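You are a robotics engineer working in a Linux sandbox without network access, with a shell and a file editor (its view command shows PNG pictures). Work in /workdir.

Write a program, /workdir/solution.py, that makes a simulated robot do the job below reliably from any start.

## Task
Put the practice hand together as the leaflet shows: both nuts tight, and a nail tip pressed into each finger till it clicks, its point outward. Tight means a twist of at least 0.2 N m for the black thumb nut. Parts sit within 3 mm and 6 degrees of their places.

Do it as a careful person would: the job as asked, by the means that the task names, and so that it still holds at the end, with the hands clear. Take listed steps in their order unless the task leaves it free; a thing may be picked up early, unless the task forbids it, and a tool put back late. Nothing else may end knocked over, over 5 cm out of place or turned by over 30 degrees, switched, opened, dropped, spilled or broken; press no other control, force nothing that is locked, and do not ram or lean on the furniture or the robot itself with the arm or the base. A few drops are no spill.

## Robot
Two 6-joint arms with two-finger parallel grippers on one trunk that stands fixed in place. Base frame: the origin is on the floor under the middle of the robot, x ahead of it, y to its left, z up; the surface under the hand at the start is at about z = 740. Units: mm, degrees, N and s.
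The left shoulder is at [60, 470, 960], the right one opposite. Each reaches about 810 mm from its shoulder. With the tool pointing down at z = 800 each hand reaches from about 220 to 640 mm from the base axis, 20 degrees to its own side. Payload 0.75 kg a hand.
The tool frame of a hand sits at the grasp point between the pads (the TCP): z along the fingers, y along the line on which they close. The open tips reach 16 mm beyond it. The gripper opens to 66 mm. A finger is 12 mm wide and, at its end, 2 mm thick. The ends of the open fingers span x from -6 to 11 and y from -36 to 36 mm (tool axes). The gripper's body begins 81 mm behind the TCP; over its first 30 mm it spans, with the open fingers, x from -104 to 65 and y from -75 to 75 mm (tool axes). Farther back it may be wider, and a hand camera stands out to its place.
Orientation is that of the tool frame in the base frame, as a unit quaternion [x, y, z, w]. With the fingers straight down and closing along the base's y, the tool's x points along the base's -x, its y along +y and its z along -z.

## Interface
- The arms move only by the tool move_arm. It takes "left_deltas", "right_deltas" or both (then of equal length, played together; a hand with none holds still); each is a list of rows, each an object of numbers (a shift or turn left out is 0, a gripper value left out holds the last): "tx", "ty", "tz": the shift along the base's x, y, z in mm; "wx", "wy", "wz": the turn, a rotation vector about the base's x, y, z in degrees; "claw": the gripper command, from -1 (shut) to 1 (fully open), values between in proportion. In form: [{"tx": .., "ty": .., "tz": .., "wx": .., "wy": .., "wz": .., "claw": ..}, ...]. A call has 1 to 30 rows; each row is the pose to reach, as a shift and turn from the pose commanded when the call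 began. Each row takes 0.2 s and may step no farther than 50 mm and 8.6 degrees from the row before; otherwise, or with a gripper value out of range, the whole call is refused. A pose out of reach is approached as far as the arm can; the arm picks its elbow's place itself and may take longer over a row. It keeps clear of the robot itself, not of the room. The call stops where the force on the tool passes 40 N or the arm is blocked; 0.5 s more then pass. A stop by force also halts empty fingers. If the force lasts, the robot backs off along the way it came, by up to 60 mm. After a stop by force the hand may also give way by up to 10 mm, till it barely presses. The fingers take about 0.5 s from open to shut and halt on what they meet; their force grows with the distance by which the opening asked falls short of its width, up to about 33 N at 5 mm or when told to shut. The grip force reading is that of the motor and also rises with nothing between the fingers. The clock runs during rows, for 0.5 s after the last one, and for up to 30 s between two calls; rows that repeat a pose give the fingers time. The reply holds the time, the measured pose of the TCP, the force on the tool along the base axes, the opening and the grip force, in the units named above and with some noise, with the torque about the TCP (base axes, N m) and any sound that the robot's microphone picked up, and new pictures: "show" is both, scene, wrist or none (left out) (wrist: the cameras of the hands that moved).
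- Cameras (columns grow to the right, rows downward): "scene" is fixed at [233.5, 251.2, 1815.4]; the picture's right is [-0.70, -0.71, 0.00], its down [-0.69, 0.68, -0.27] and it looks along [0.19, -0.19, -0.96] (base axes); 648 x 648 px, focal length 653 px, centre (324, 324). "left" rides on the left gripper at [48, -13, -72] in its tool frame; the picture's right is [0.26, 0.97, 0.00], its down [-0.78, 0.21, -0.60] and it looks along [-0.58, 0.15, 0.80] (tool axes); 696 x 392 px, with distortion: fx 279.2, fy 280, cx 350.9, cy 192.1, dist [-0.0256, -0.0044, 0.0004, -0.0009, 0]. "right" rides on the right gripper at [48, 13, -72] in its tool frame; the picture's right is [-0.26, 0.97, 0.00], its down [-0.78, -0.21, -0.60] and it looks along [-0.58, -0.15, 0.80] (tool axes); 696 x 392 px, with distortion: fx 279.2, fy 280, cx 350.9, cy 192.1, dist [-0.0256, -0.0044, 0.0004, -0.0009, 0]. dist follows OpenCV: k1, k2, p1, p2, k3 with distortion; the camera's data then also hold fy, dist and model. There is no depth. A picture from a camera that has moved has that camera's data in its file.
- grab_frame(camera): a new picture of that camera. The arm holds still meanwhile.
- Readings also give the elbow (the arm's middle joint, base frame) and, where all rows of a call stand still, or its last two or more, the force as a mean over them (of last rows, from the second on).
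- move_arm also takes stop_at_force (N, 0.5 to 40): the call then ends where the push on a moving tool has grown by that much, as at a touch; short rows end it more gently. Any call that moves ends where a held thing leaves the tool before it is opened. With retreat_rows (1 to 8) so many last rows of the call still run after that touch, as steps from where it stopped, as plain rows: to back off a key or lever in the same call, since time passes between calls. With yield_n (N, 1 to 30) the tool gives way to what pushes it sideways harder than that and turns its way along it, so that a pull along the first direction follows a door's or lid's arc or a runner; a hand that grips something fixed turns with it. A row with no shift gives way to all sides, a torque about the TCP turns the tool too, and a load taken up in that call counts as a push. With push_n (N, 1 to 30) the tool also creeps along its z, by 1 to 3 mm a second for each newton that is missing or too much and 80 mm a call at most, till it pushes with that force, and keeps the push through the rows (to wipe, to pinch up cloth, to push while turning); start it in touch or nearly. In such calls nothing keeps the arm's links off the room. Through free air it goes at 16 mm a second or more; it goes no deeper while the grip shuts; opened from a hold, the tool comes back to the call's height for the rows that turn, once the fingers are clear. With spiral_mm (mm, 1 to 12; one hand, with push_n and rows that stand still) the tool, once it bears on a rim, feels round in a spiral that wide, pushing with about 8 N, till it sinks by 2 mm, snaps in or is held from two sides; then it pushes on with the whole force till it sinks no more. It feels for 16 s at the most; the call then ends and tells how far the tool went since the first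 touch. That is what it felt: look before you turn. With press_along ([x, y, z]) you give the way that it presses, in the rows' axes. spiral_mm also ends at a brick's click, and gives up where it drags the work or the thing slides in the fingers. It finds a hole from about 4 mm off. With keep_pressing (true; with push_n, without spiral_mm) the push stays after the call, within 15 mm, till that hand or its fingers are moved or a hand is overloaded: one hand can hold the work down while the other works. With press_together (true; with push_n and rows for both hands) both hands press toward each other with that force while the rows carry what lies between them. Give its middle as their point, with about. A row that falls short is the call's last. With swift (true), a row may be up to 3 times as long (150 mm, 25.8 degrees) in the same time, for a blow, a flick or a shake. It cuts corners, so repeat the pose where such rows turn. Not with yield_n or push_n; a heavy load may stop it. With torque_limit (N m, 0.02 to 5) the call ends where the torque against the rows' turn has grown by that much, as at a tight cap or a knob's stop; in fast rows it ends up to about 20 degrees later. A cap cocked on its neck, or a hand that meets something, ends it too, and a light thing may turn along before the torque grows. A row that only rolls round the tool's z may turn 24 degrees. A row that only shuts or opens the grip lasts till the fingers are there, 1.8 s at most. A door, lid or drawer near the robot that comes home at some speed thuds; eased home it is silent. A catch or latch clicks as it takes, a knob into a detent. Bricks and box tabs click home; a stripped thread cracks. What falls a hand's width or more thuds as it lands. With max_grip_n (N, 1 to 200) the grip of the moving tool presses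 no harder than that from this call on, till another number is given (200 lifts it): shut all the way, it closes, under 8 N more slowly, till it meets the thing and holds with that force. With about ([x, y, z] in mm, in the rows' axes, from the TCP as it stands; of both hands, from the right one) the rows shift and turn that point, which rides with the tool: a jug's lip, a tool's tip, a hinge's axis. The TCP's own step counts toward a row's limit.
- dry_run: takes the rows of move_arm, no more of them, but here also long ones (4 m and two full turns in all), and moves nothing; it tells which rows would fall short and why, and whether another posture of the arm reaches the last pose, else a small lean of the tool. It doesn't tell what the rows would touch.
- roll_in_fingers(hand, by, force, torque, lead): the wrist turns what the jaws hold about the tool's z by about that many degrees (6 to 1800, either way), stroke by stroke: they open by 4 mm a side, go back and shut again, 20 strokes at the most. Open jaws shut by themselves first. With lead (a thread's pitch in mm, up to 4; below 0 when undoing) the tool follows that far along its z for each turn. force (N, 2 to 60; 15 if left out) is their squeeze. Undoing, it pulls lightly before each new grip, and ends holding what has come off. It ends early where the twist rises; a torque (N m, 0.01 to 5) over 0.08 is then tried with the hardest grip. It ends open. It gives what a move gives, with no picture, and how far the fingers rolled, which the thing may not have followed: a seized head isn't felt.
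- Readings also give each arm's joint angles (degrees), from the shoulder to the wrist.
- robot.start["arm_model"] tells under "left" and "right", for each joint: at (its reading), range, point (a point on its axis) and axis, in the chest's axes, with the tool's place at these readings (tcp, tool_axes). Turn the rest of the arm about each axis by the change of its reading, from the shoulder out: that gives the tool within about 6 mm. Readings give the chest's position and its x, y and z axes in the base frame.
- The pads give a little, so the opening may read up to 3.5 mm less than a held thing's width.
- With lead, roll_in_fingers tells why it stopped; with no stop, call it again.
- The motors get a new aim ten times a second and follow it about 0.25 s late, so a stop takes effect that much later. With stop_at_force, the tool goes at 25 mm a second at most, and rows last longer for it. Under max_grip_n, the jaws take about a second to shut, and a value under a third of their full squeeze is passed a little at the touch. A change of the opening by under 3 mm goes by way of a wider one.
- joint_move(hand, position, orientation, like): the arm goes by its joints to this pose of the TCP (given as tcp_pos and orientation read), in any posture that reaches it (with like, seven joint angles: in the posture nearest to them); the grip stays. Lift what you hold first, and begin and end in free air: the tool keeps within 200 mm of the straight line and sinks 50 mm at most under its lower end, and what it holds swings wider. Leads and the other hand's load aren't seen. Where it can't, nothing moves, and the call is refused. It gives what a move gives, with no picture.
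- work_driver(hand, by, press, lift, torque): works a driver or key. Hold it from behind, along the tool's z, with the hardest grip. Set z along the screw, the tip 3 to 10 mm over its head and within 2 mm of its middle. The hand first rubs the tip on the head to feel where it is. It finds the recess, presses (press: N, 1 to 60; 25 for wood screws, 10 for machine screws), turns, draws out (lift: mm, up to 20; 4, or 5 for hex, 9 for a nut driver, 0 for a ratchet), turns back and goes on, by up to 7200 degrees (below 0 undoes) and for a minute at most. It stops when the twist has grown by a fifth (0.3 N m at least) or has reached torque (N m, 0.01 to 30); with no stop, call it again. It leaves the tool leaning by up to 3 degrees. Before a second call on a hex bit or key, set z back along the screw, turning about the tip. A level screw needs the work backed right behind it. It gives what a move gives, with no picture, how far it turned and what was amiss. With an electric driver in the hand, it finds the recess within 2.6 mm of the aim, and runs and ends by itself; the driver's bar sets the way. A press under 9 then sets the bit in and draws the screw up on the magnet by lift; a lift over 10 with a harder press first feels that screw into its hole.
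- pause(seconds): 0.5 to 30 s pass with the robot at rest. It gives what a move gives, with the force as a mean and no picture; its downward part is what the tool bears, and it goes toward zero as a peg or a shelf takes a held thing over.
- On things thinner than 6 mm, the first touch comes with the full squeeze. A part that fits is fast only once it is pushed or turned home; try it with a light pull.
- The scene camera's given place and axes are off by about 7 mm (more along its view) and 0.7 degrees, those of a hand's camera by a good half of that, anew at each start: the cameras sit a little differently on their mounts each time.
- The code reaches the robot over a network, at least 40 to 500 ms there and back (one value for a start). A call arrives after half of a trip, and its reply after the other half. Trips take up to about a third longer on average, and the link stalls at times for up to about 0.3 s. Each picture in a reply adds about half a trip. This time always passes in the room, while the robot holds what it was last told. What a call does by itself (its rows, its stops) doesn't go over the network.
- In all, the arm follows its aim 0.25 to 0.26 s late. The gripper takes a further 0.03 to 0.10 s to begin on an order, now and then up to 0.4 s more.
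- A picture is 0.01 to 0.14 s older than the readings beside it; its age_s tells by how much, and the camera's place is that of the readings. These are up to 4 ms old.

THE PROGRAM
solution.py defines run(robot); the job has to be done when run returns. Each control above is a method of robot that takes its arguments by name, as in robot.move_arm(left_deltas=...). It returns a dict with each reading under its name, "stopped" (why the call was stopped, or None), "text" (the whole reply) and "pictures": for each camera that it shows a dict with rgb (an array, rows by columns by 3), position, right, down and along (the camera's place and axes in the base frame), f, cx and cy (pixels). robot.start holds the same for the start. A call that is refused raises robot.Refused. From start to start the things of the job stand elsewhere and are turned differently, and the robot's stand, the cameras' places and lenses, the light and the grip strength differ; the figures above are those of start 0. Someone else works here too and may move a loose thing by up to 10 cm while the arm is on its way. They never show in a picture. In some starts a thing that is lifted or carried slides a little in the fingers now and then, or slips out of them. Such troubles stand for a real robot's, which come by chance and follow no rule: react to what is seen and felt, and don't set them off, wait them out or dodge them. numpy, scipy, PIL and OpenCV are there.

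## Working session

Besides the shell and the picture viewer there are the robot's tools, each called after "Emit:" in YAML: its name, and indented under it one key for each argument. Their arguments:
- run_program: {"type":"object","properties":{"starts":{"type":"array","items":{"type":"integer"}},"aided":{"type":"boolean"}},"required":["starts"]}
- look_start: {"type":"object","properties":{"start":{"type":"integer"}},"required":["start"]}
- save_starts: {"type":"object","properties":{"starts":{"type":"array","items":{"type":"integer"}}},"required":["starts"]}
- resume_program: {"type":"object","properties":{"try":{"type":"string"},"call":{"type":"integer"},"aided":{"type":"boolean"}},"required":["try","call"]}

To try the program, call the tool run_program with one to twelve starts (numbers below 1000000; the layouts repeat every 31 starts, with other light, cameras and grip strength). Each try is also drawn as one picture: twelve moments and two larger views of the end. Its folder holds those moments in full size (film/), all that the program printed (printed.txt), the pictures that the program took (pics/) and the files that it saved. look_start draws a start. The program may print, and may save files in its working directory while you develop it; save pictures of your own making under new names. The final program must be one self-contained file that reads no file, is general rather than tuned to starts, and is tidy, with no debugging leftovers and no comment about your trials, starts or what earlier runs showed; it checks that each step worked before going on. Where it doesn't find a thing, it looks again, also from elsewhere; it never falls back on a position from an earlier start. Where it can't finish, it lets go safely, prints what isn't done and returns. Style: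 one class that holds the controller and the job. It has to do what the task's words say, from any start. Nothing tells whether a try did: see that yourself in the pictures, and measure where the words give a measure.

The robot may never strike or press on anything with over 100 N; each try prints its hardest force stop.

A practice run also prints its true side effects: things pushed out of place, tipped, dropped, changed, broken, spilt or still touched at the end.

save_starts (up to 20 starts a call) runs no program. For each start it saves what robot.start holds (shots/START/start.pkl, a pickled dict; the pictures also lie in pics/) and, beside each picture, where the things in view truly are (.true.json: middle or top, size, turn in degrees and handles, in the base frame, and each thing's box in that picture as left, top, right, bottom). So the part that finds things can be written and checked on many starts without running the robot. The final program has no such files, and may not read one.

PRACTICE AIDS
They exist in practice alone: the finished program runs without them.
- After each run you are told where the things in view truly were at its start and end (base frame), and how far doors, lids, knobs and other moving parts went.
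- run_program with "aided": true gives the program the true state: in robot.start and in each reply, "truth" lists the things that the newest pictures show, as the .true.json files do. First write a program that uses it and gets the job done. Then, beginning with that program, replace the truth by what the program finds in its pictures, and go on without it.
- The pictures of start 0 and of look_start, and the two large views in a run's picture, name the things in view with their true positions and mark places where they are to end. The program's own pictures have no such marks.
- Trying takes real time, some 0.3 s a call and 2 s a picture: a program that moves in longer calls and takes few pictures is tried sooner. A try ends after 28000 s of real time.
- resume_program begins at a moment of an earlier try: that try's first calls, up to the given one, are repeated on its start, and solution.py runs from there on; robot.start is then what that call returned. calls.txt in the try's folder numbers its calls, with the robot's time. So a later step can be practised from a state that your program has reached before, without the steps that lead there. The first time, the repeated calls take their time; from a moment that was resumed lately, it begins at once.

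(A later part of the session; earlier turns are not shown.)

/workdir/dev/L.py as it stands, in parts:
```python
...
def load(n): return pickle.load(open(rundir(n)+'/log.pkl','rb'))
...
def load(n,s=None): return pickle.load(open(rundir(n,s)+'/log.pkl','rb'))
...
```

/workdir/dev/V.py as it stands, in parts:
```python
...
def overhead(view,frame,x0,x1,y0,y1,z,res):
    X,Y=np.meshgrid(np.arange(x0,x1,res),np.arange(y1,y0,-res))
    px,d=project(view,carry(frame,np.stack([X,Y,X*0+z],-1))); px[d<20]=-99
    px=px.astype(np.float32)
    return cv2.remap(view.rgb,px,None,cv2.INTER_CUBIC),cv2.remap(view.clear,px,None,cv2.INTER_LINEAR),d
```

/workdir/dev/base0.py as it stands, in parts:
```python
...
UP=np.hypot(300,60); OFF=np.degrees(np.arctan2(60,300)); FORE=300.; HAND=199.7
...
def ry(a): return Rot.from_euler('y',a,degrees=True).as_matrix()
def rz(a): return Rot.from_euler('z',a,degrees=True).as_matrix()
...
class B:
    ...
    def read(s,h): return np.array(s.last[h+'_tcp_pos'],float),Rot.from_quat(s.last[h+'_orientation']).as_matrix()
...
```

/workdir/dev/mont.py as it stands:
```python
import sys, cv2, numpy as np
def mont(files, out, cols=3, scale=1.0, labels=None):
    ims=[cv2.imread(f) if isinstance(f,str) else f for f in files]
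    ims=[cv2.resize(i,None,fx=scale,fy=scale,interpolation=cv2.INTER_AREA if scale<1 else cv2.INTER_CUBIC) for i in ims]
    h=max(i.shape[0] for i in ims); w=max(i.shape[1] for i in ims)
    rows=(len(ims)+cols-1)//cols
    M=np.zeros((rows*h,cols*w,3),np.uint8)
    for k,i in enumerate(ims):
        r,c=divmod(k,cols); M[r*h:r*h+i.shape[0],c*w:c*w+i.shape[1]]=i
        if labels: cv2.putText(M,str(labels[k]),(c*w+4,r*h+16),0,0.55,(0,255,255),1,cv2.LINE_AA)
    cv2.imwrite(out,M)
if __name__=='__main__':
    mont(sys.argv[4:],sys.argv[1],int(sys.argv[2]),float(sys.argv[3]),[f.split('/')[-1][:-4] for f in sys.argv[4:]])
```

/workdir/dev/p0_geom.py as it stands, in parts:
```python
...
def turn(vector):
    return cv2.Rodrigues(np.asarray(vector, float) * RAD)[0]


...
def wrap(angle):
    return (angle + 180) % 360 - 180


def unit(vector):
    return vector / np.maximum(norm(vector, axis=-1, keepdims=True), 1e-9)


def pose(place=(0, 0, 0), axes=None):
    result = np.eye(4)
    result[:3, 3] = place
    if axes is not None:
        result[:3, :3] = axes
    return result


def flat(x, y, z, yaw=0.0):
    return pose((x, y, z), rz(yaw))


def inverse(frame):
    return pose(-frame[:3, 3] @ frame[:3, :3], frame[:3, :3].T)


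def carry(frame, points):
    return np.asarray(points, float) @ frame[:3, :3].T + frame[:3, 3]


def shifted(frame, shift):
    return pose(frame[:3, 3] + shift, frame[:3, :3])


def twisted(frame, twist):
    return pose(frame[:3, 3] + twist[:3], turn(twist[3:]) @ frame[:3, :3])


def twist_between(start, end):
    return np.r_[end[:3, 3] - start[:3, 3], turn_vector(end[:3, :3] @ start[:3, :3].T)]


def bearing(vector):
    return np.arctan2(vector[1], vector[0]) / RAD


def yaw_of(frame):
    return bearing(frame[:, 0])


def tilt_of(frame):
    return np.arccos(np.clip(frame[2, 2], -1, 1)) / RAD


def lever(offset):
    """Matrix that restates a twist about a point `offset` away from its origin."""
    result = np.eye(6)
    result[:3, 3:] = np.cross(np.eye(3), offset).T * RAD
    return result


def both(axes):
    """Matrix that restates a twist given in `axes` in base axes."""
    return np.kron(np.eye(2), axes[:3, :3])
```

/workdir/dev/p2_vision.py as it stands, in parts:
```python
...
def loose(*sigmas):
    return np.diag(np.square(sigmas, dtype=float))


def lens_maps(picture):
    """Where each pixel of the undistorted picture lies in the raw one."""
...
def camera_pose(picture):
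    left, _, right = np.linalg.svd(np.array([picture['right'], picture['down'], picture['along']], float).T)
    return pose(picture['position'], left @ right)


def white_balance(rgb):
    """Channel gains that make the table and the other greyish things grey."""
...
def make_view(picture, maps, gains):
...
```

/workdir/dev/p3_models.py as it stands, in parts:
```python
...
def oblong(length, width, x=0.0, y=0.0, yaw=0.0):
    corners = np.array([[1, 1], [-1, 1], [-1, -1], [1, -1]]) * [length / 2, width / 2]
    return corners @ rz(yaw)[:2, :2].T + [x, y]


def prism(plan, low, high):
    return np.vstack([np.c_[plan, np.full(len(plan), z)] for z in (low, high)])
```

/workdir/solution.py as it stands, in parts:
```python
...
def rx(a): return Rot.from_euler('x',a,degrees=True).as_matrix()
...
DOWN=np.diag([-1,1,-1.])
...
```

View /workdir/v/a.png

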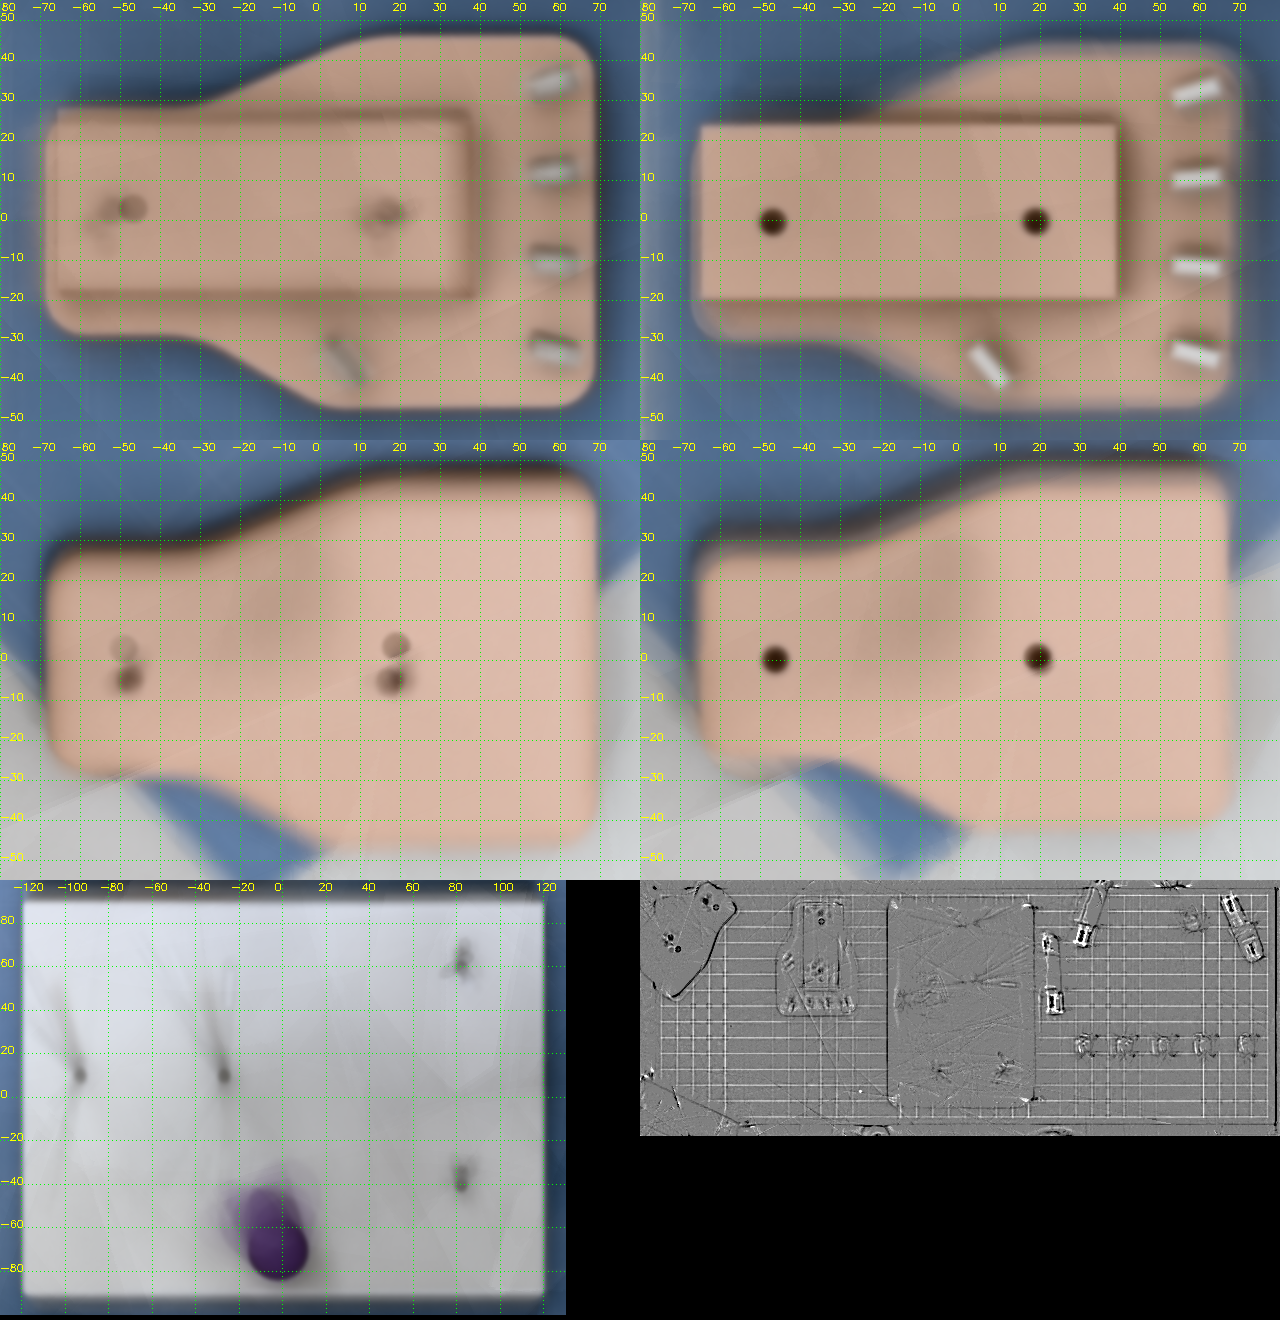

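```bash
cd /workdir; cat > dev/p1_arm.py <<'E'
# ---------------------------------------------------------------- the arms

HANDS = ('left', 'right')
SIDE = {'left': 1, 'right': -1}
UPPER_ARM, FOREARM, HAND_LENGTH, ELBOW_CRANK = 305.9, 300.0, 199.7, 11.3
JOINT_RANGE = np.array([[-175, 175], [-104, 70], [2, 178], [-175, 175], [-105, 126], [-175, 175]], float)


def chain(shoulder, joints):
    """Tool pose, joint axes and joint places. Joints 1, 4 and 6 count anticlockwise on both arms."""
    waist = rz(joints[0])
    forearm = waist @ ry(joints[1] + joints[2])
    wrist = forearm @ rz(joints[3])
    tool = wrist @ ry(joints[4]) @ rz(joints[5])
    elbow = shoulder + (waist @ ry(joints[1] + ELBOW_CRANK))[:, 2] * UPPER_ARM
    centre = elbow + forearm[:, 2] * FOREARM
    axes = np.array([UP, waist[:, 1], waist[:, 1], forearm[:, 2], wrist[:, 1], tool[:, 2]])
    places = np.array([shoulder, shoulder, elbow, centre, centre, centre])
    return pose(centre + tool[:, 2] * HAND_LENGTH, tool), axes, places


def jacobian(shoulder, joints):
    tool, axes, places = chain(shoulder, joints)
    return np.c_[np.cross(axes, tool[:3, 3] - places) * RAD, axes].T


def joints_for(shoulder, tool):
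    """Elbow-up joint angles for a tool pose; the arm comes out straight if it is out of reach."""
    centre = tool[:3, 3] - tool[:3, 2] * HAND_LENGTH - shoulder
    cosine = (centre @ centre - UPPER_ARM ** 2 - FOREARM ** 2) / (2 * UPPER_ARM * FOREARM)
    bend = np.arccos(np.clip(cosine, -1, 1))
    lift = np.arctan2(norm(centre[:2]), centre[2]) - np.arctan2(
        FOREARM * np.sin(bend), UPPER_ARM + FOREARM * np.cos(bend))
    waist = bearing(centre)
    wrist = (rz(waist) @ ry((lift + bend) / RAD)).T @ tool[:3, :3]
    return np.array([waist, lift / RAD - ELBOW_CRANK, bend / RAD + ELBOW_CRANK, bearing(wrist[:, 2]),
                     np.arccos(np.clip(wrist[2, 2], -1, 1)) / RAD, bearing([-wrist[2, 0], wrist[2, 1]])])


E
cat > dev/c4.py <<'E'
from V import *
VS=pickle.load(open('/workdir/dev/vs.pkl','rb'))
for v in VS: v.u8=v.c8=None
pickle.dump(VS,open('/workdir/dev/vs_pose.pkl','wb'))
E
python3 dev/c4.py
cat > dev/c4.py <<'E'
from V import *
VS=pickle.load(open('/workdir/dev/vs_pose.pkl','rb'))
def toolof(l,h): return pose(l[h+'_tcp_pos'],Rotation.from_quat(l[h+'_orientation']).as_matrix())
def feats(v):
    h=v.h; sh=np.array([60,470*SIDE[h],960.]); T=toolof(v.l,h); q=joints_for(sh,T); qp=joints_for(sh,toolof(v.prev,h))
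    _,ax,pl=chain(sh,q); c=v.read[:3,3]
    J=np.c_[np.cross(ax,c-pl)*RAD,ax].T
    ms=[(0.8,(pl[1]+pl[2])/2,1),(0.75,pl[2]*0.45+pl[3]*0.55,2),(0.9,carry(T,[-5,0,-115]),5)]
    tau=np.array([sum(np.cross(x-pl[j],[0,0,-9.81*m])@ax[j] for m,x,k in ms if k>=j) for j in range(6)])/1000
    F={}
    F['off']=(J,np.full(6,2.0))
    F['mount']=(both(v.read),np.array([4,4,4,.5,.5,.5]))
    F['sag']=((J*tau)[:,1:5],np.array([.3,.5,2,2]))
    F['base']=(lever(c-sh)[:,:5],np.array([2,2,2,.5,.5]))
    F['dir']=(J*np.sign(q-qp),np.full(6,.5))
    F['gsign']=((J*np.tanh(tau/0.05))[:,3:6],np.full(3,.5))
    F['gain']=(J*(q-[-30*SIDE[h],20,80,0,70,0])/100,np.full(6,1.))
    F['sin']=(np.c_[J*np.sin(q*RAD),J*np.cos(q*RAD)],np.full(12,.5))
    F['len']=(np.r_[np.array([unit(pl[2]-pl[1]),unit(pl[3]-pl[2])]).T,np.zeros((3,2))],np.full(2,2.))
    return F,q,tau
if __name__=='__main__':
 for use in (['off','mount'],['off','mount','sag'],['off','mount','sag','gsign'],['off','mount','sag','dir'],['off','mount','sag','gain'],['off','mount','sag','base'],['off','mount','sag','gsign','dir'],['off','mount','sag','gsign','dir','gain'],['off','mount','sag','gsign','dir','gain','sin','base','len']):
  print(use)
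  for s in (0,31,62):
    for h in HANDS:
        V=[v for v in VS if v.s==s and v.h==h and v.hit>0.75 and np.trace(np.linalg.inv(v.H+1e-6*np.eye(6))[:3,:3])<6]
        A=[np.hstack([feats(v)[0][u][0] for u in use]) for v in V]; sg=np.concatenate([feats(V[0])[0][u][1] for u in use])
        y=[twist_between(v.read,v.pose) for v in V]; W=[np.linalg.inv(np.linalg.inv(v.H)+loose(.5,.5,.5,.1,.1,.1)) for v in V]
        x=np.linalg.solve(sum(a.T@w@a for a,w in zip(A,W))+np.diag(sg**-2.),sum(a.T@w@b for a,w,b in zip(A,W,y)))
        r=np.array([b-a@x for a,b in zip(A,y)])
        print(f'  {np.sqrt((r[:,:3]**2).mean()):.2f}mm {np.sqrt((r[:,3:]**2).mean()):.2f}deg',end='')
        if len(use)==6: print(len(V),x.round(1))
  print()
E
python3 dev/c4.py
```

```text
['off', 'mount']
  1.82mm 0.15deg  1.82mm 0.20deg  1.94mm 0.19deg  1.99mm 0.22deg  1.79mm 0.17deg  1.84mm 0.24deg
['off', 'mount', 'sag']
  1.51mm 0.18deg  1.63mm 0.21deg  1.67mm 0.21deg  1.87mm 0.24deg  1.51mm 0.19deg  1.73mm 0.26deg
['off', 'mount', 'sag', 'gsign']
  1.51mm 0.17deg  1.63mm 0.21deg  1.67mm 0.20deg  1.86mm 0.24deg  1.51mm 0.19deg  1.73mm 0.26deg
['off', 'mount', 'sag', 'dir']
  1.45mm 0.18deg  1.51mm 0.21deg  1.61mm 0.21deg  1.84mm 0.24deg  1.46mm 0.19deg  1.62mm 0.26deg
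['off', 'mount', 'sag', 'gain']
  1.13mm 0.18deg  1.31mm 0.21deg  1.36mm 0.21deg  1.61mm 0.24deg  1.21mm 0.19deg  1.46mm 0.24deg
['off', 'mount', 'sag', 'base']
  0.57mm 0.08deg  0.87mm 0.11deg  0.60mm 0.10deg  1.25mm 0.13deg  0.64mm 0.10deg  1.14mm 0.14deg
['off', 'mount', 'sag', 'gsign', 'dir']
  1.45mm 0.17deg  1.51mm 0.21deg  1.61mm 0.21deg  1.84mm 0.24deg  1.46mm 0.19deg  1.62mm 0.25deg
['off', 'mount', 'sag', 'gsign', 'dir', 'gain']
  1.11mm 0.17deg35 [-0.9 -1.2  3.   1.3 -2.7 -2.  -3.2 -4.4  6.2 -0.   0.2 -0.2 -0.  -0.4  1.1  1.5  0.1 -0.1 -0.3  0.   0.  -0.   0.  -0.  -0.   1.2  0.4 -0.9  0.4  0.2  0.1]
  1.26mm 0.21deg30 [ 0.5 -0.9  1.4 -0.2 -2.6  1.9  0.1 -3.4  1.   0.2 -0.1  0.2 -0.   0.1  0.8 -0.3 -0.  -0.  -0.   0.   0.1  0.1  0.   0.   0.   0.9  0.4 -1.1 -0.2 -1.1 -0.1]
  1.32mm 0.20deg35 [-1.1 -1.2  2.9  1.2 -2.7 -2.3 -2.5 -1.8  0.1 -0.3  0.4  0.1 -0.  -0.3  1.   1.4  0.1 -0.1 -0.4  0.   0.   0.   0.1  0.  -0.   1.   0.4 -0.9  0.4  0.2  0.1]
  1.59mm 0.23deg26 [ 0.5 -1.3  2.7 -0.3 -2.5  2.   0.8  0.3 10.  -0.2  0.5  0.3  0.  -0.3  0.6 -0.1 -0.  -0.  -0.  -0.   0.   0.1  0.   0.1  0.   0.8 -0.4 -1.3 -0.3 -0.9 -0. ]
  1.18mm 0.18deg35 [-0.9 -1.1  2.6  1.3 -2.7 -2.  -0.4 -1.1 -2.3 -0.7  0.  -0.3 -0.  -0.3  1.2  1.1  0.1 -0.1 -0.4  0.   0.  -0.   0.   0.  -0.   0.9  0.5 -0.8  0.6  0.1  0.1]
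  1.40mm 0.24deg27 [ 0.5 -0.9  1.2 -0.2 -2.5  2.  -1.5  0.7  8.2  0.1  0.2  0.3 -0.1  0.1  0.7 -0.5 -0.  -0.1  0.   0.   0.1  0.1  0.   0.1  0.   1.   0.7 -0.7 -0.4 -1.2 -0. ]

['off', 'mount', 'sag', 'gsign', 'dir', 'gain', 'sin', 'base', 'len']
  0.55mm 0.08deg  0.86mm 0.11deg  0.56mm 0.10deg  1.17mm 0.13deg  0.62mm 0.10deg  1.06mm 0.15deg
```

```bash
cd /workdir; sed -i "s/^ for use in .*/ for use in (['off','mount','base'],['off','mount','sag','base'],['off','mount','sag','base','dir']):/; s/if len(use)==6/if len(use)==4/" dev/c4.py; python3 dev/c4.py
```

```text
['off', 'mount', 'base']
  0.59mm 0.09deg  0.88mm 0.12deg  0.61mm 0.11deg  1.26mm 0.13deg  0.66mm 0.11deg  1.15mm 0.15deg
['off', 'mount', 'sag', 'base']
  0.57mm 0.08deg35 [-0.4 -0.1 -0.3  1.4 -2.4 -1.7 -2.5 -2.8  3.6 -0.1  0.1 -0.   0.   0.1  0.1 -0.2 -8.5 -0.9 -0.6  0.1  0.2]
  0.87mm 0.11deg30 [-0.  -0.  -0.4 -0.2 -2.4  1.5  0.1 -2.  -1.5  0.2 -0.1  0.   0.   0.2  0.2 -0.4 -7.7  1.3 -0.8 -0.  -0.1]
  0.60mm 0.10deg35 [-0.5 -0.1 -0.3  1.4 -2.4 -1.8 -1.8 -0.1 -2.7 -0.3  0.3  0.1  0.   0.1  0.  -0.3 -8.8 -2.1 -1.5 -0.   0.1]
  1.25mm 0.13deg26 [-0.  -0.1  0.2 -0.2 -2.4  1.4  0.7  0.8  8.6 -0.3  0.3  0.3  0.  -0.   0.2 -0.2 -7.3  1.1  0.1 -0.1 -0.4]
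  0.64mm 0.10deg35 [-0.5 -0.2 -0.3  1.5 -2.4 -1.7  0.3  0.6 -4.9 -0.7 -0.1 -0.2  0.   0.1 -0.  -0.4 -7.8 -0.6 -1.7  0.1  0.2]
  1.14mm 0.14deg27 [-0.  -0.   0.2 -0.1 -2.4  1.5 -1.6  2.   5.3  0.1  0.1  0.2  0.   0.   0.4 -0.4 -6.9  1.3 -1.5  0.  -0.5]

['off', 'mount', 'sag', 'base', 'dir']
  0.56mm 0.08deg  0.85mm 0.11deg  0.58mm 0.10deg  1.24mm 0.13deg  0.63mm 0.11deg  1.09mm 0.14deg
```

```bash
cd /workdir
cat > dev/c5.py <<'E'
from V import *
import json
def truth(s):
    th={}
    for c in ['scene','left','right']:
        for t in json.load(open(f'/workdir/shots/{s}/pics/000_{c}.true.json'))['things']: th[(t['name'],tuple(t['centre']))]=t
    return list(th.values())
def matpose(s):
    n=max([t for t in truth(s) if 'nail' in t['name']],key=lambda t:t['centre'][1])
    return flat(*n['centre'][:2],740,n['yaw']+90)@flat(50,150,0)
if __name__=='__main__':
  ims=[]
  for s in range(31):
    p=pickle.load(open(f'/workdir/shots/{s}/start.pkl','rb'))['pictures']['scene']
    v=make_view(p,lens_maps(p),white_balance(p['rgb']))
    im=np.clip(overhead(v,matpose(s)@flat(0,0,0,-90),-700,750,-260,330,0,3.2)[0],0,255).astype(np.uint8)[:,:,::-1].copy()
    im[int((330-230)/3.2),::3]=(0,0,255); im[int((330+208)/3.2),::3]=(0,0,255); im[::3,int((700+650)/3.2)]=(0,0,255)
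    ims.append(im)
    far=[]
    for t in truth(s):
        c=np.array(t['centre'][:2]); d=[norm(c-[60,y]) for y in(470,-470)]; k=np.argmin(d)
        if min(d)>615 and 'rest' not in t['name']: far.append(f"{t['name'].split()[0]}:{min(d):.0f}/{abs((t['yaw']-bearing(c-[60,[470,-470][k]]))%180-90):.0f}")
    if far: print(s,*far,end=' | ')
  mont(ims,'/workdir/v/a.png',4,1,list(range(31)))
E
python3 dev/c5.py
```

```text
3 medium:652/52 | 7 short:633/81 black:638/21 | 9 practice:615/53 | 11 practice:626/4 | 15 black:672/32 | 16 round:704/61 practice:632/64 | 18 long:626/81 domed:625/2 | 19 palm:617/25 practice:682/13 | 22 round:667/75 medium:624/41 | 23 medium:673/40 black:627/43 | 24 medium:617/51 | 26 medium:623/61 | 27 round:638/86 black:680/88 | 28 round:678/39 | 29 practice:640/5 medium:678/75 short:625/24 domed:623/8 | 
```

View /workdir/v/a.png

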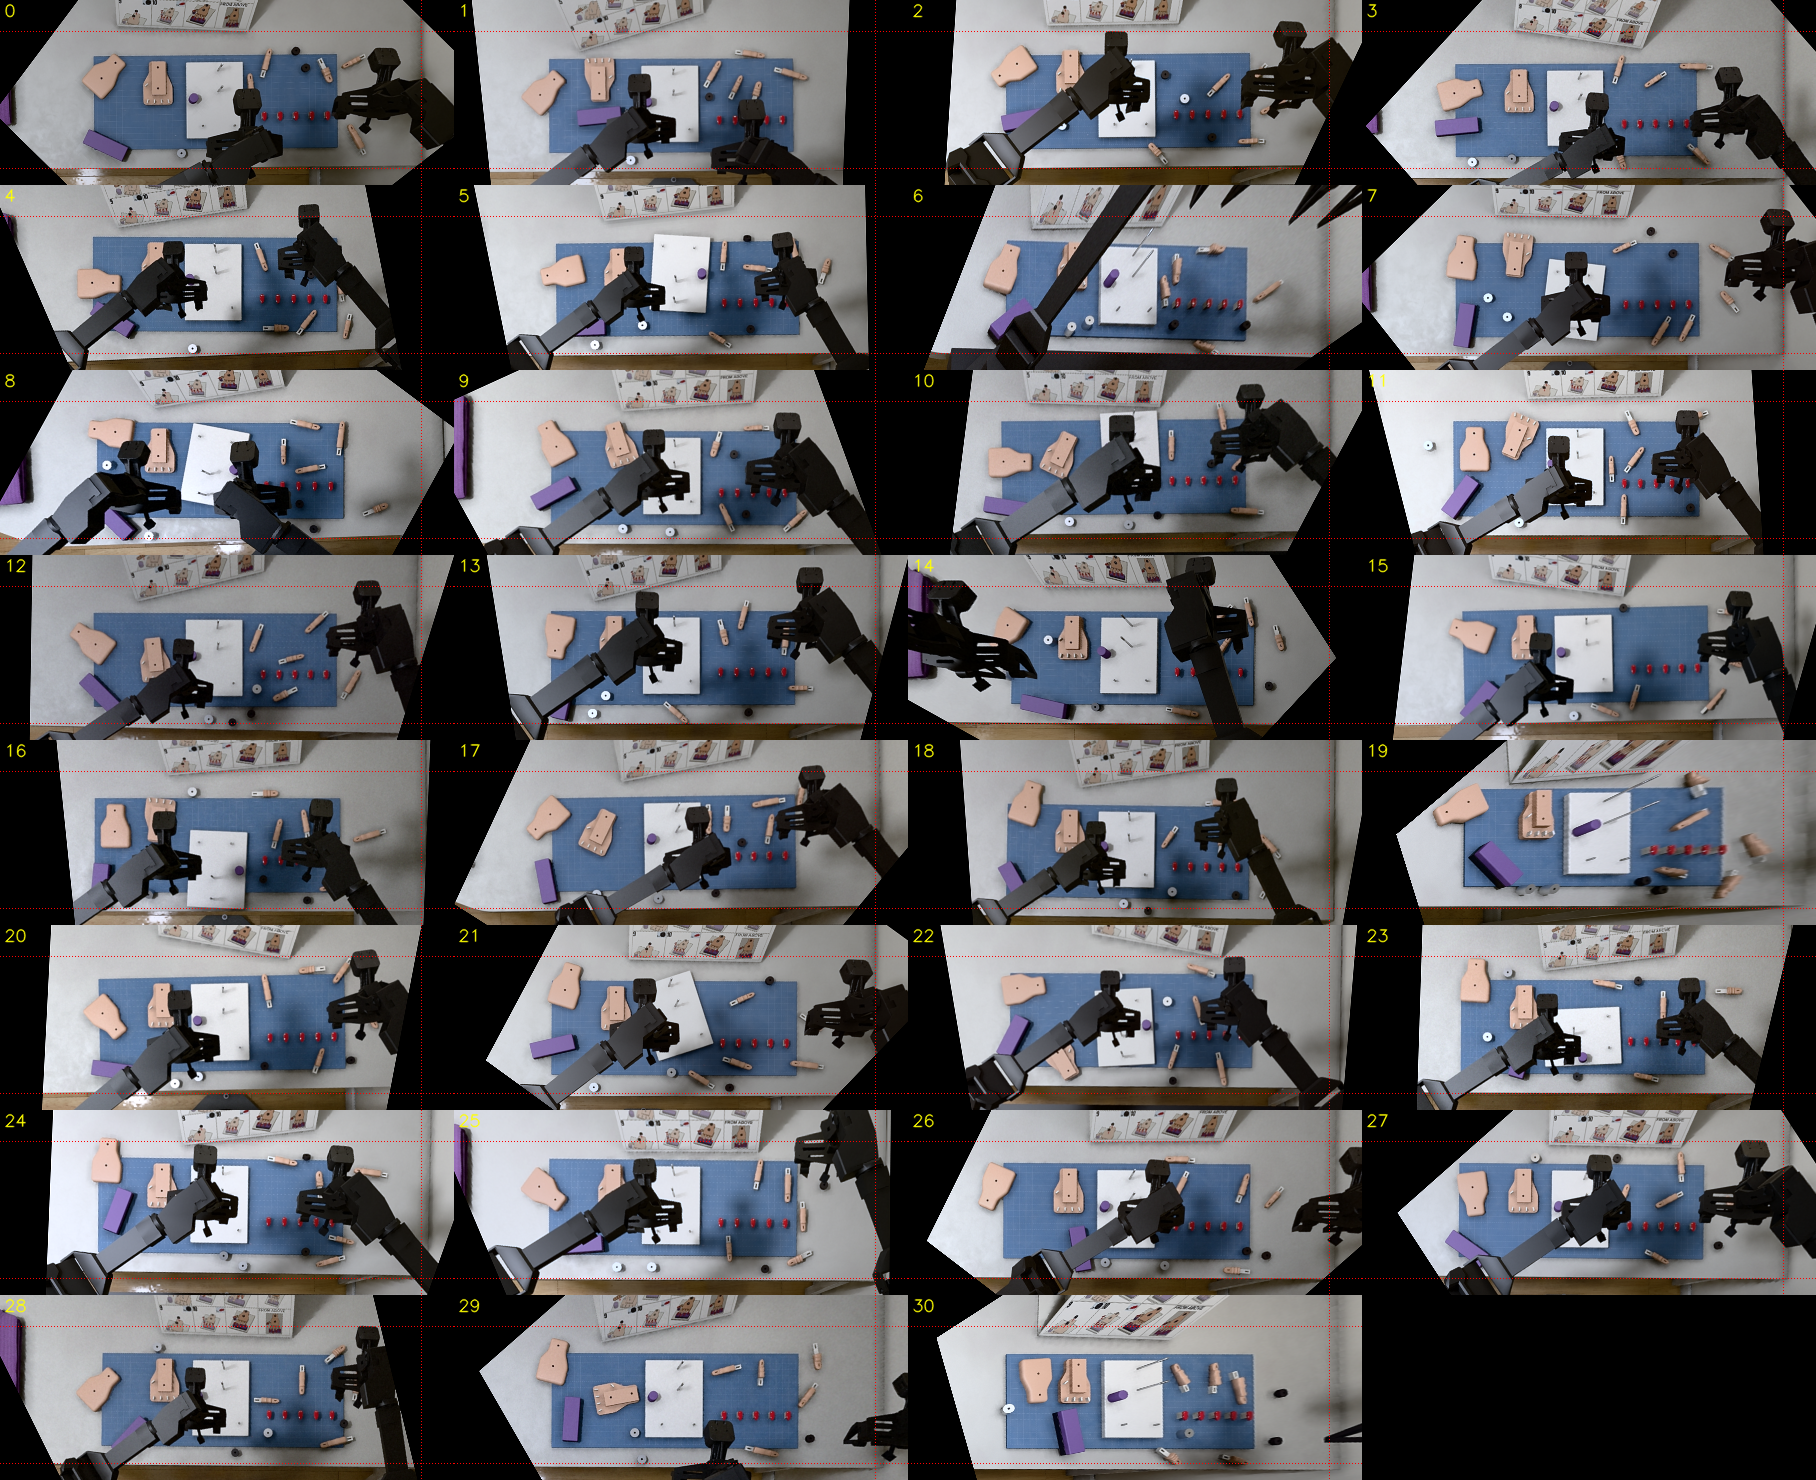

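```bash
cd /workdir
cat > dev/c6.py <<'E'
from V import *
def toolof(l,h): return pose(l[h+'_tcp_pos'],Rotation.from_quat(l[h+'_orientation']).as_matrix())
def tauof(sh,q):
    T,ax,pl=chain(sh,q)
    ms=[(0.8,(pl[1]+pl[2])/2,1),(0.75,pl[2]*0.45+pl[3]*0.55,2),(0.9,carry(T,[-10,0,-115]),5)]
    return np.array([sum(np.cross(x-pl[j],[0,0,-9.81*m])@ax[j] for m,x,k in ms if k>=j) for j in range(6)])/1000
for s in (0,31,62):
    log=load(7,s)
    for h in HANDS:
        sh=np.array([60,470*SIDE[h],960.])+np.array(log[0]['chest position'])-[0,0,960]
        Ls=[l for l in log if h in l['pictures'] and 'qcmd' in l]
        Ms=[inverse(toolof(l,h))@camera_pose(l['pictures'][h]) for l in Ls]; tw=np.array([twist_between(Ms[0],M) for M in Ms]); M=twisted(Ms[0],tw.mean(0))
        if s==0: print('mount',M[:3,3],tw.std(0))
        q=np.array([joints_for(sh,camera_pose(l['pictures'][h])@inverse(M)) for l in Ls]); c=np.array([joints_for(sh,pose(*l['cmd'][h])) for l in Ls])
        tau=np.array([tauof(sh,x) for x in q]); dq=np.diff(q,axis=0); e=(c-q)[1:]; tau=tau[1:]
        o=''
        for j in range(6):
            m=abs(dq[:,j])>0.3; sg=np.sign(dq[m,j]); A=np.c_[tau[m,j],sg] if j not in(1,2) else np.c_[tau[m,j],sg,sg*abs(tau[m,j]),sg*0+1]
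            x=np.linalg.lstsq(A,e[m,j],rcond=1e-6)[0]; o+=f' j{j+1}{x.round(2)}~{np.std(e[m,j]-A@x):.2f}'
        print(s,h,o)
        if s==0:
            for j in range(6): print('   ',np.array([x[j] for x,l in zip(c-q,Ls) if l['tag'].startswith(f'j{j}')]))
E
python3 dev/c6.py
```

```text
mount [ 47.46 -12.8  -72.67] [0.59 0.5  0.22 0.05 0.05 0.05]
0 left  j1[0.  0.2]~0.09 j2[-0.13  0.24  0.05 -0.18]~0.19 j3[-0.22  1.29 -0.27  0.39]~0.28 j4[-0.64  0.11]~0.16 j5[-0.81  0.01]~0.25 j6[0.16 0.29]~0.19
    [-0.26  0.23  0.17  0.11  0.13  0.14  0.08  0.24 -0.27 -0.26 -0.28 -0.24]
    [-0.45 -1.01 -1.49 -1.75 -1.88 -1.75 -1.93 -1.98 -1.39 -0.85 -0.35 -0.3 ]
    [ 0.01 -0.61 -0.66 -0.97 -0.71 -0.83 -0.84 -0.84 -0.44 -0.41 -0.73 -0.58]
    [-0.11  0.08  0.2   0.28  0.26  0.19  0.17  0.22  0.07  0.09  0.06 -0.4 ]
    [ 0.41  0.16  0.3  -0.21 -0.26 -0.38 -0.16  0.09  0.28  0.39  0.09  0.25]
    [-0.39  0.13  0.36  0.08  0.27  0.47  0.15  0.37 -0.13 -0.46 -0.25 -0.54]
mount [ 48.16  12.87 -72.76] [0.24 0.18 0.16 0.05 0.05 0.04]
0 right  j1[0.   0.32]~0.08 j2[-0.13 -0.1   0.1  -0.14]~0.16 j3[ 0.05  0.65 -0.07 -0.71]~0.26 j4[-0.39  0.16]~0.16 j5[-0.74  0.05]~0.24 j6[-0.34  0.34]~0.19
    [ 0.27 -0.25 -0.28 -0.32 -0.3  -0.26 -0.33 -0.26  0.25  0.44  0.41  0.35]
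    [-0.38 -0.92 -1.44 -1.93 -2.   -2.03 -2.08 -2.3  -1.6  -1.1  -0.61 -0.48]
    [ 0.12 -0.43 -0.67 -0.55 -0.58 -0.74 -0.58 -0.89 -0.38 -0.15  0.22 -0.  ]
    [ 0.1  -0.07 -0.19 -0.28 -0.26 -0.25 -0.39 -0.28  0.22  0.3   0.36  0.14]
    [ 0.06 -0.48 -0.43 -0.47 -0.46 -0.41 -0.35 -0.25  0.03  0.37  0.07  0.13]
    [ 0.22 -0.28 -0.7  -0.62 -0.57 -0.48 -0.44 -0.35  0.17  0.44  0.11  0.32]
31 left  j1[0.   0.19]~0.11 j2[-0.13  0.2   0.06 -0.25]~0.15 j3[-0.46  1.07 -0.21  1.25]~0.25 j4[-0.78  0.09]~0.17 j5[-0.56  0.04]~0.24 j6[-4.61  0.29]~0.21
31 right  j1[0.   0.31]~0.12 j2[-0.06 -0.17  0.11 -0.63]~0.12 j3[-0.15  0.27  0.05 -0.07]~0.28 j4[-0.36  0.13]~0.19 j5[-1.43 -0.03]~0.22 j6[-1.11  0.38]~0.22
62 left  j1[0.   0.21]~0.11 j2[-0.13  0.28  0.05 -0.17]~0.19 j3[ 0.06  1.74 -0.38 -0.64]~0.25 j4[-0.8   0.08]~0.16 j5[-0.94 -0.01]~0.22 j6[0.93 0.3 ]~0.20
62 right  j1[0.   0.32]~0.12 j2[-0.08 -0.31  0.13 -0.53]~0.12 j3[-0.44 -0.63  0.3   1.15]~0.22 j4[-0.74  0.14]~0.16 j5[-0.97  0.02]~0.21 j6[1.69 0.38]~0.24
```

```bash
cd /workdir; cat >> dev/p1_arm.py <<'E'
def weight_torques(joints):
    """Rough torques (N m) that the arm's own weight puts on its joints."""
    tool, axes, places = chain(np.zeros(3), joints)
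    masses = np.array([places[1:3].mean(axis=0), places[2:4].mean(axis=0), carry(tool, [-10, 0, -115])])
    borne = np.array([[1], [2], [5]]) >= np.arange(6)
    arms = masses[:, None] - places
    return np.array([7.8, 7.4, 8.8]) @ (borne * (arms[..., 0] * axes[:, 1] - arms[..., 1] * axes[:, 0])) / 1000


def joint_lag(joints, ways):
    """How far each joint's aim must lead it when it moves in the given ways (-1 to 1)."""
    torques = weight_torques(joints)
    friction = np.array([0.24, 0.1 + 0.065 * abs(torques[1]), 0.35, 0.15, 0.1, 0.3])
    return friction * ways - torques * [0, 0.14, 0.12, 0.6, 0.9, 0]


# An arm's errors: joint zeros, sag of the bending joints, twist of its base, twist of its camera.
ZEROS, SAG, BASE, MOUNT = slice(0, 6), slice(6, 10), slice(10, 16), slice(16, 22)
ERROR_SIGMAS = np.array([1, 1, 1, 3, 3, 3, 0.04, 0.1, 0.4, 0.4, 15, 15, 6, 0.4, 0.4, 1.5, 5, 5, 6, 0.5, 0.5, 0.5])


def joint_errors(errors, joints):
    return errors[ZEROS] + weight_torques(joints) * np.r_[0, errors[SAG], 0]


def base_error(shoulder, errors):
    return twisted(pose(shoulder), errors[BASE]) @ pose(-shoulder)


def true_tool(shoulder, errors, joints):
    return base_error(shoulder, errors) @ chain(shoulder, joints + joint_errors(errors, joints))[0]


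def read_joints(shoulder, errors, tool):
    """The joint readings at which the tool truly has this pose."""
    joints = joints_for(shoulder, inverse(base_error(shoulder, errors)) @ tool)
    return joints - joint_errors(errors, joints)


def sweep(shoulder, start, end):
    """A way between two tool poses that swings round the shoulder and never overturns the wrist."""
    def describe(tool):
        centre = tool[:3, 3] - tool[:3, 2] * HAND_LENGTH - shoulder
        local = rz(-bearing(centre)) @ tool[:3, :3] @ DOWN
        lean = unit(np.cross(UP, local[:, 2])) * tilt_of(local)
        roll = -joints_for(shoulder, tool)[5]
        spin = roll + wrap(yaw_of(turn(-lean) @ local) - roll)
        return np.r_[bearing(centre), norm(centre[:2]), tool[2, 3], spin, lean]

    first, last = describe(start), describe(end)

    def at(share):
        waist, radius, height, spin, *lean = first + (last - first) * share
        axes = rz(waist) @ turn(lean) @ rz(spin) @ DOWN
        rise = height - axes[2, 2] * HAND_LENGTH - shoulder[2]
        radius = min(radius, np.sqrt(603 ** 2 - rise ** 2))
        return pose(shoulder + rz(waist) @ [radius, 0, rise] + axes[:, 2] * HAND_LENGTH, axes)

    return at


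def straight(start, end):
    twist = twist_between(start, end)
    return lambda share: twisted(start, twist * share)


def steps_along(way, stride, swing=7.0):
    """Poses along a way, at most `stride` mm and `swing` degrees apart."""
    rough = [way(share) for share in np.linspace(0, 1, 7)]
    twists = np.array([twist_between(a, b) for a, b in zip(rough, rough[1:])])
    count = int(6 * max(norm(twists[:, :3], axis=1).max() / stride, norm(twists[:, 3:], axis=1).max() / swing)) + 1
    return [way(share) for share in np.linspace(0, 1, count + 1)[1:]]


def tool_axes(heading, lean=0.0, cant=0.0):
    """Tool pointing down with its camera facing `heading`, leant forward and canted sideways."""
    return rz(heading) @ rx(cant) @ ry(-lean) @ DOWN


E
cat > dev/p6_control.py <<'E'
# ---------------------------------------------------------------- the controller and the job

class HandBuilder:
    """Drives the robot through the leaflet's steps."""

    def __init__(self, robot):
        self.robot = robot
        self.arms = [self.new_arm(hand) for hand in HANDS]
        self.reply = None
        self.note(robot.start)

    # ------------------------------------------------------------ moving

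    def new_arm(self, hand):
        start = self.robot.start
        picture = start['pictures'][hand]
        read = self.read_pose(start, hand)
        shoulder = np.add(start['chest position'], start['arm_model'][hand]['point'][1])
        return Record(name=hand, shoulder=shoulder, aim=read, ways=np.zeros(6), trim=np.zeros(6), goal=None,
                      errors=np.zeros(len(ERROR_SIGMAS)), certainty=np.diag(ERROR_SIGMAS ** -2),
                      mount=inverse(read) @ camera_pose(picture), maps=lens_maps(picture),
                      gains=white_balance(picture['rgb']), held=None)

    @staticmethod
    def read_pose(reply, hand):
        return pose(reply[hand + '_tcp_pos'], Rotation.from_quat(reply[hand + '_orientation']).as_matrix())

    def note(self, reply):
        self.reply = reply
        for arm in self.arms:
            arm.read = self.read_pose(reply, arm.name)
            arm.joints = joints_for(arm.shoulder, arm.read)
            arm.tool = true_tool(arm.shoulder, arm.errors, arm.joints)
            arm.width = reply[arm.name + '_gripper_width']
            arm.force = np.array(reply[arm.name + '_force'])

    def call(self, control, **arguments):
        self.note(getattr(self.robot, control)(**arguments))
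        return self.reply

    def reset_aim(self, arm):
        """Commands the present pose outright, so that the commanded pose is known again."""
        arm.aim = chain(arm.shoulder, arm.joints + joint_lag(arm.joints, 0))[0]
        self.call('joint_move', hand=arm.name, position=arm.aim[:3, 3].tolist(),
                  orientation=Rotation.from_matrix(arm.aim[:3, :3]).as_quat().tolist(),
                  like=self.reply[arm.name + '_joint angles'])
        arm.trim[:] = 0

    def send(self, arm, aims, opening=None, **options):
        """Plays commanded poses. Returns False if the move was stopped."""
        queue = []
        for aim in aims:
            last = queue[-1] if queue else arm.aim
            step = twist_between(last, aim)
            count = int(max(norm(step[:3]) / 49, norm(step[3:]) / 8.5)) + 1
            queue += [twisted(last, step * (index + 1) / count) for index in range(count)]
        while queue:
            batch, queue = queue[:30], queue[30:]
            rows = [dict(zip(('tx', 'ty', 'tz', 'wx', 'wy', 'wz'), twist_between(arm.aim, aim).round(4).tolist()))
                    for aim in batch]
            if opening is not None:
                rows[0]['claw'] = float(np.clip(opening / 33 - 1, -1, 1))
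            self.call('move_arm', **{arm.name + '_deltas': rows}, **options)
            arm.aim = batch[-1]
            if self.reply['stopped']:
                arm.aim = arm.read
                return False
        return True

    def follow(self, arm, tools, **options):
        """Takes the tool through true poses, leading each joint by its sag and friction."""
        aims, last = [], arm.joints
        for tool in tools:
            joints = read_joints(arm.shoulder, arm.errors, tool)
            moves = abs(joints - last) > 0.03
            arm.ways = np.where(moves, np.sign(joints - last), arm.ways)
            last = np.where(moves, joints, last)
            lead = joints + joint_lag(joints, arm.ways) + arm.trim
            aims.append(chain(arm.shoulder, np.clip(lead, JOINT_RANGE[:, 0] + [1, 1, 17, 1, 1, 1], JOINT_RANGE[:, 1] - 1))[0])
        arm.goal = tools[-1]
        return self.send(arm, aims, **options)
E
cat > dev/dbg.py <<'E'


import pickle, time
np.set_printoptions(precision=2,suppress=True,linewidth=200)
E
cat > dev/e4.py <<'E'
def run(robot):
    b=HandBuilder(robot); log=[]
    L,R=b.arms
    L.errors[:6]=[-.4,-.1,-.3,1.4,-2.4,-1.7]; R.errors[:6]=[0,0,0,-.2,-2.4,1.5]; L.errors[10]=R.errors[10]=-8
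    for a in b.arms: b.reset_aim(a)
    def snap(a,tag):
        r=robot.grab_frame(camera=a.name)
        if not log: print(r.keys(), r['text'][:300])
        log.append(dict(b.reply,**dict(r,tag=tag)))
    def go(a,T,**kw): return b.follow(a,steps_along(sweep(a.shoulder,a.tool,T),35)+[T],**kw)
    go(R,pose([300,-440,950],tool_axes(0))); go(L,pose([330,500,900],tool_axes(30,-10)))
    def views(a,P,tag,n=6,d=(120,150)):
        rng=np.random.default_rng(2); k=0
        for hd in np.linspace(-165,165,n)+bearing(np.array(P)-a.shoulder):
          for _ in range(40):
            A=tool_axes(hd,rng.uniform(-30,35),rng.uniform(-30,30))
            p=np.array(P)-A@unit(np.array([-0.3,0.08*SIDE[a.name],0.94]))*rng.uniform(*d)-A@a.mount[:3,3]
            T=pose(p,A); q=read_joints(a.shoulder,a.errors,T)
            body=carry(T,prism(oblong(169,150,-20),-111,-81))
            tips=carry(T,[[0,36,16],[0,-36,16]])
            if q[2]<30 or q[4]>120 or q[4]<20 or abs(q[5])>170 or q[1]>66 or tips[:,2].min()<P[2]+16 or body[:,2].min()<835 or body[:,1].min()<-590 or body[:,0].max()>705 or min(norm(tips[:,:2]-s,axis=1).min() for s in ([554,15],[488,15],[463,95]))<50 and tips[:,2].min()<835: continue
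            if k==0:
                go(a,shifted(a.tool,[0,0,max(0,880-a.tool[2,3])])); go(a,shifted(T,[0,0,max(0,880-p[2])]))
            go(a,T); snap(a,tag); k+=1
            if b.reply['stopped']: print(tag,b.reply['stopped'])
            break
    def jaws(a):
        for w in (45,28,14,0,66):
            b.send(a,[a.aim]*3,opening=w); snap(a,'jaw'); print(w,a.width,b.reply['time_s'],end='; ')
    def fine(a,P,hd):
        rng=np.random.default_rng(0)
        T=pose(P,tool_axes(hd)); go(a,shifted(T,[0,0,-20])); print('\n',a.joints,a.force)
        for k in range(3):
            T=shifted(T,rng.normal(0,1.5,3))
            for it in range(5):
                b.follow(a,[T]); print(twist_between(a.tool,T)[:3].round(1),round(norm(twist_between(a.tool,T)[3:]),1),end=' ')
                e=read_joints(a.shoulder,a.errors,T)-a.joints
                a.trim+=np.where(e*a.ways>0,0.8*e,0.3*e)
            print()
        a.trim[:]=0
    jaws(L)
    fine(L,[400,100,860],-30)
    views(L,[547,370,760],'dome',5,(160,200)); views(L,[470,205,764],'pegs',6); views(L,[517,205,764],'palm',4,(160,200)); views(L,[294,133,758],'riser',5)
    views(L,[378,65,770],'pin',4); views(L,[500,15,815],'stud',7,(140,170))
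    go(L,shifted(L.tool,[-40,40,40])); go(L,pose([300,440,950],tool_axes(0)))
    go(R,pose([540,-450,880],tool_axes(10,-10))); jaws(R)
    views(R,[333,-429,758],'long',6,(130,160)); views(R,[583,-422,758],'short'); views(R,[553,-320,764],'thumb'); views(R,[561,-264,760],'nut',4); views(R,[578,-139,764],'medium',8); views(R,[408,-280,762],'nail',8,(110,140)); views(R,[490,-100,764],'medium',6)
    go(R,shifted(R.tool,[-40,-40,60]))
    fine(R,[60+590*0.7071,-470+590*0.7071,850],20)
    fine(R,[60+595*0.7071,-470+595*0.7071,850],20)
    pickle.dump(log,open('log.pkl','wb'))
E
cat > dev/mk.sh <<'E'
#!/bin/bash
cd /workdir; cat dev/p[0-9]*.py dev/dbg.py "$@" > solution.py; python3 -m py_compile solution.py; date
E
chmod +x dev/mk.sh; dev/mk.sh dev/e4.py
```

```text
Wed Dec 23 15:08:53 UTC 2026
```

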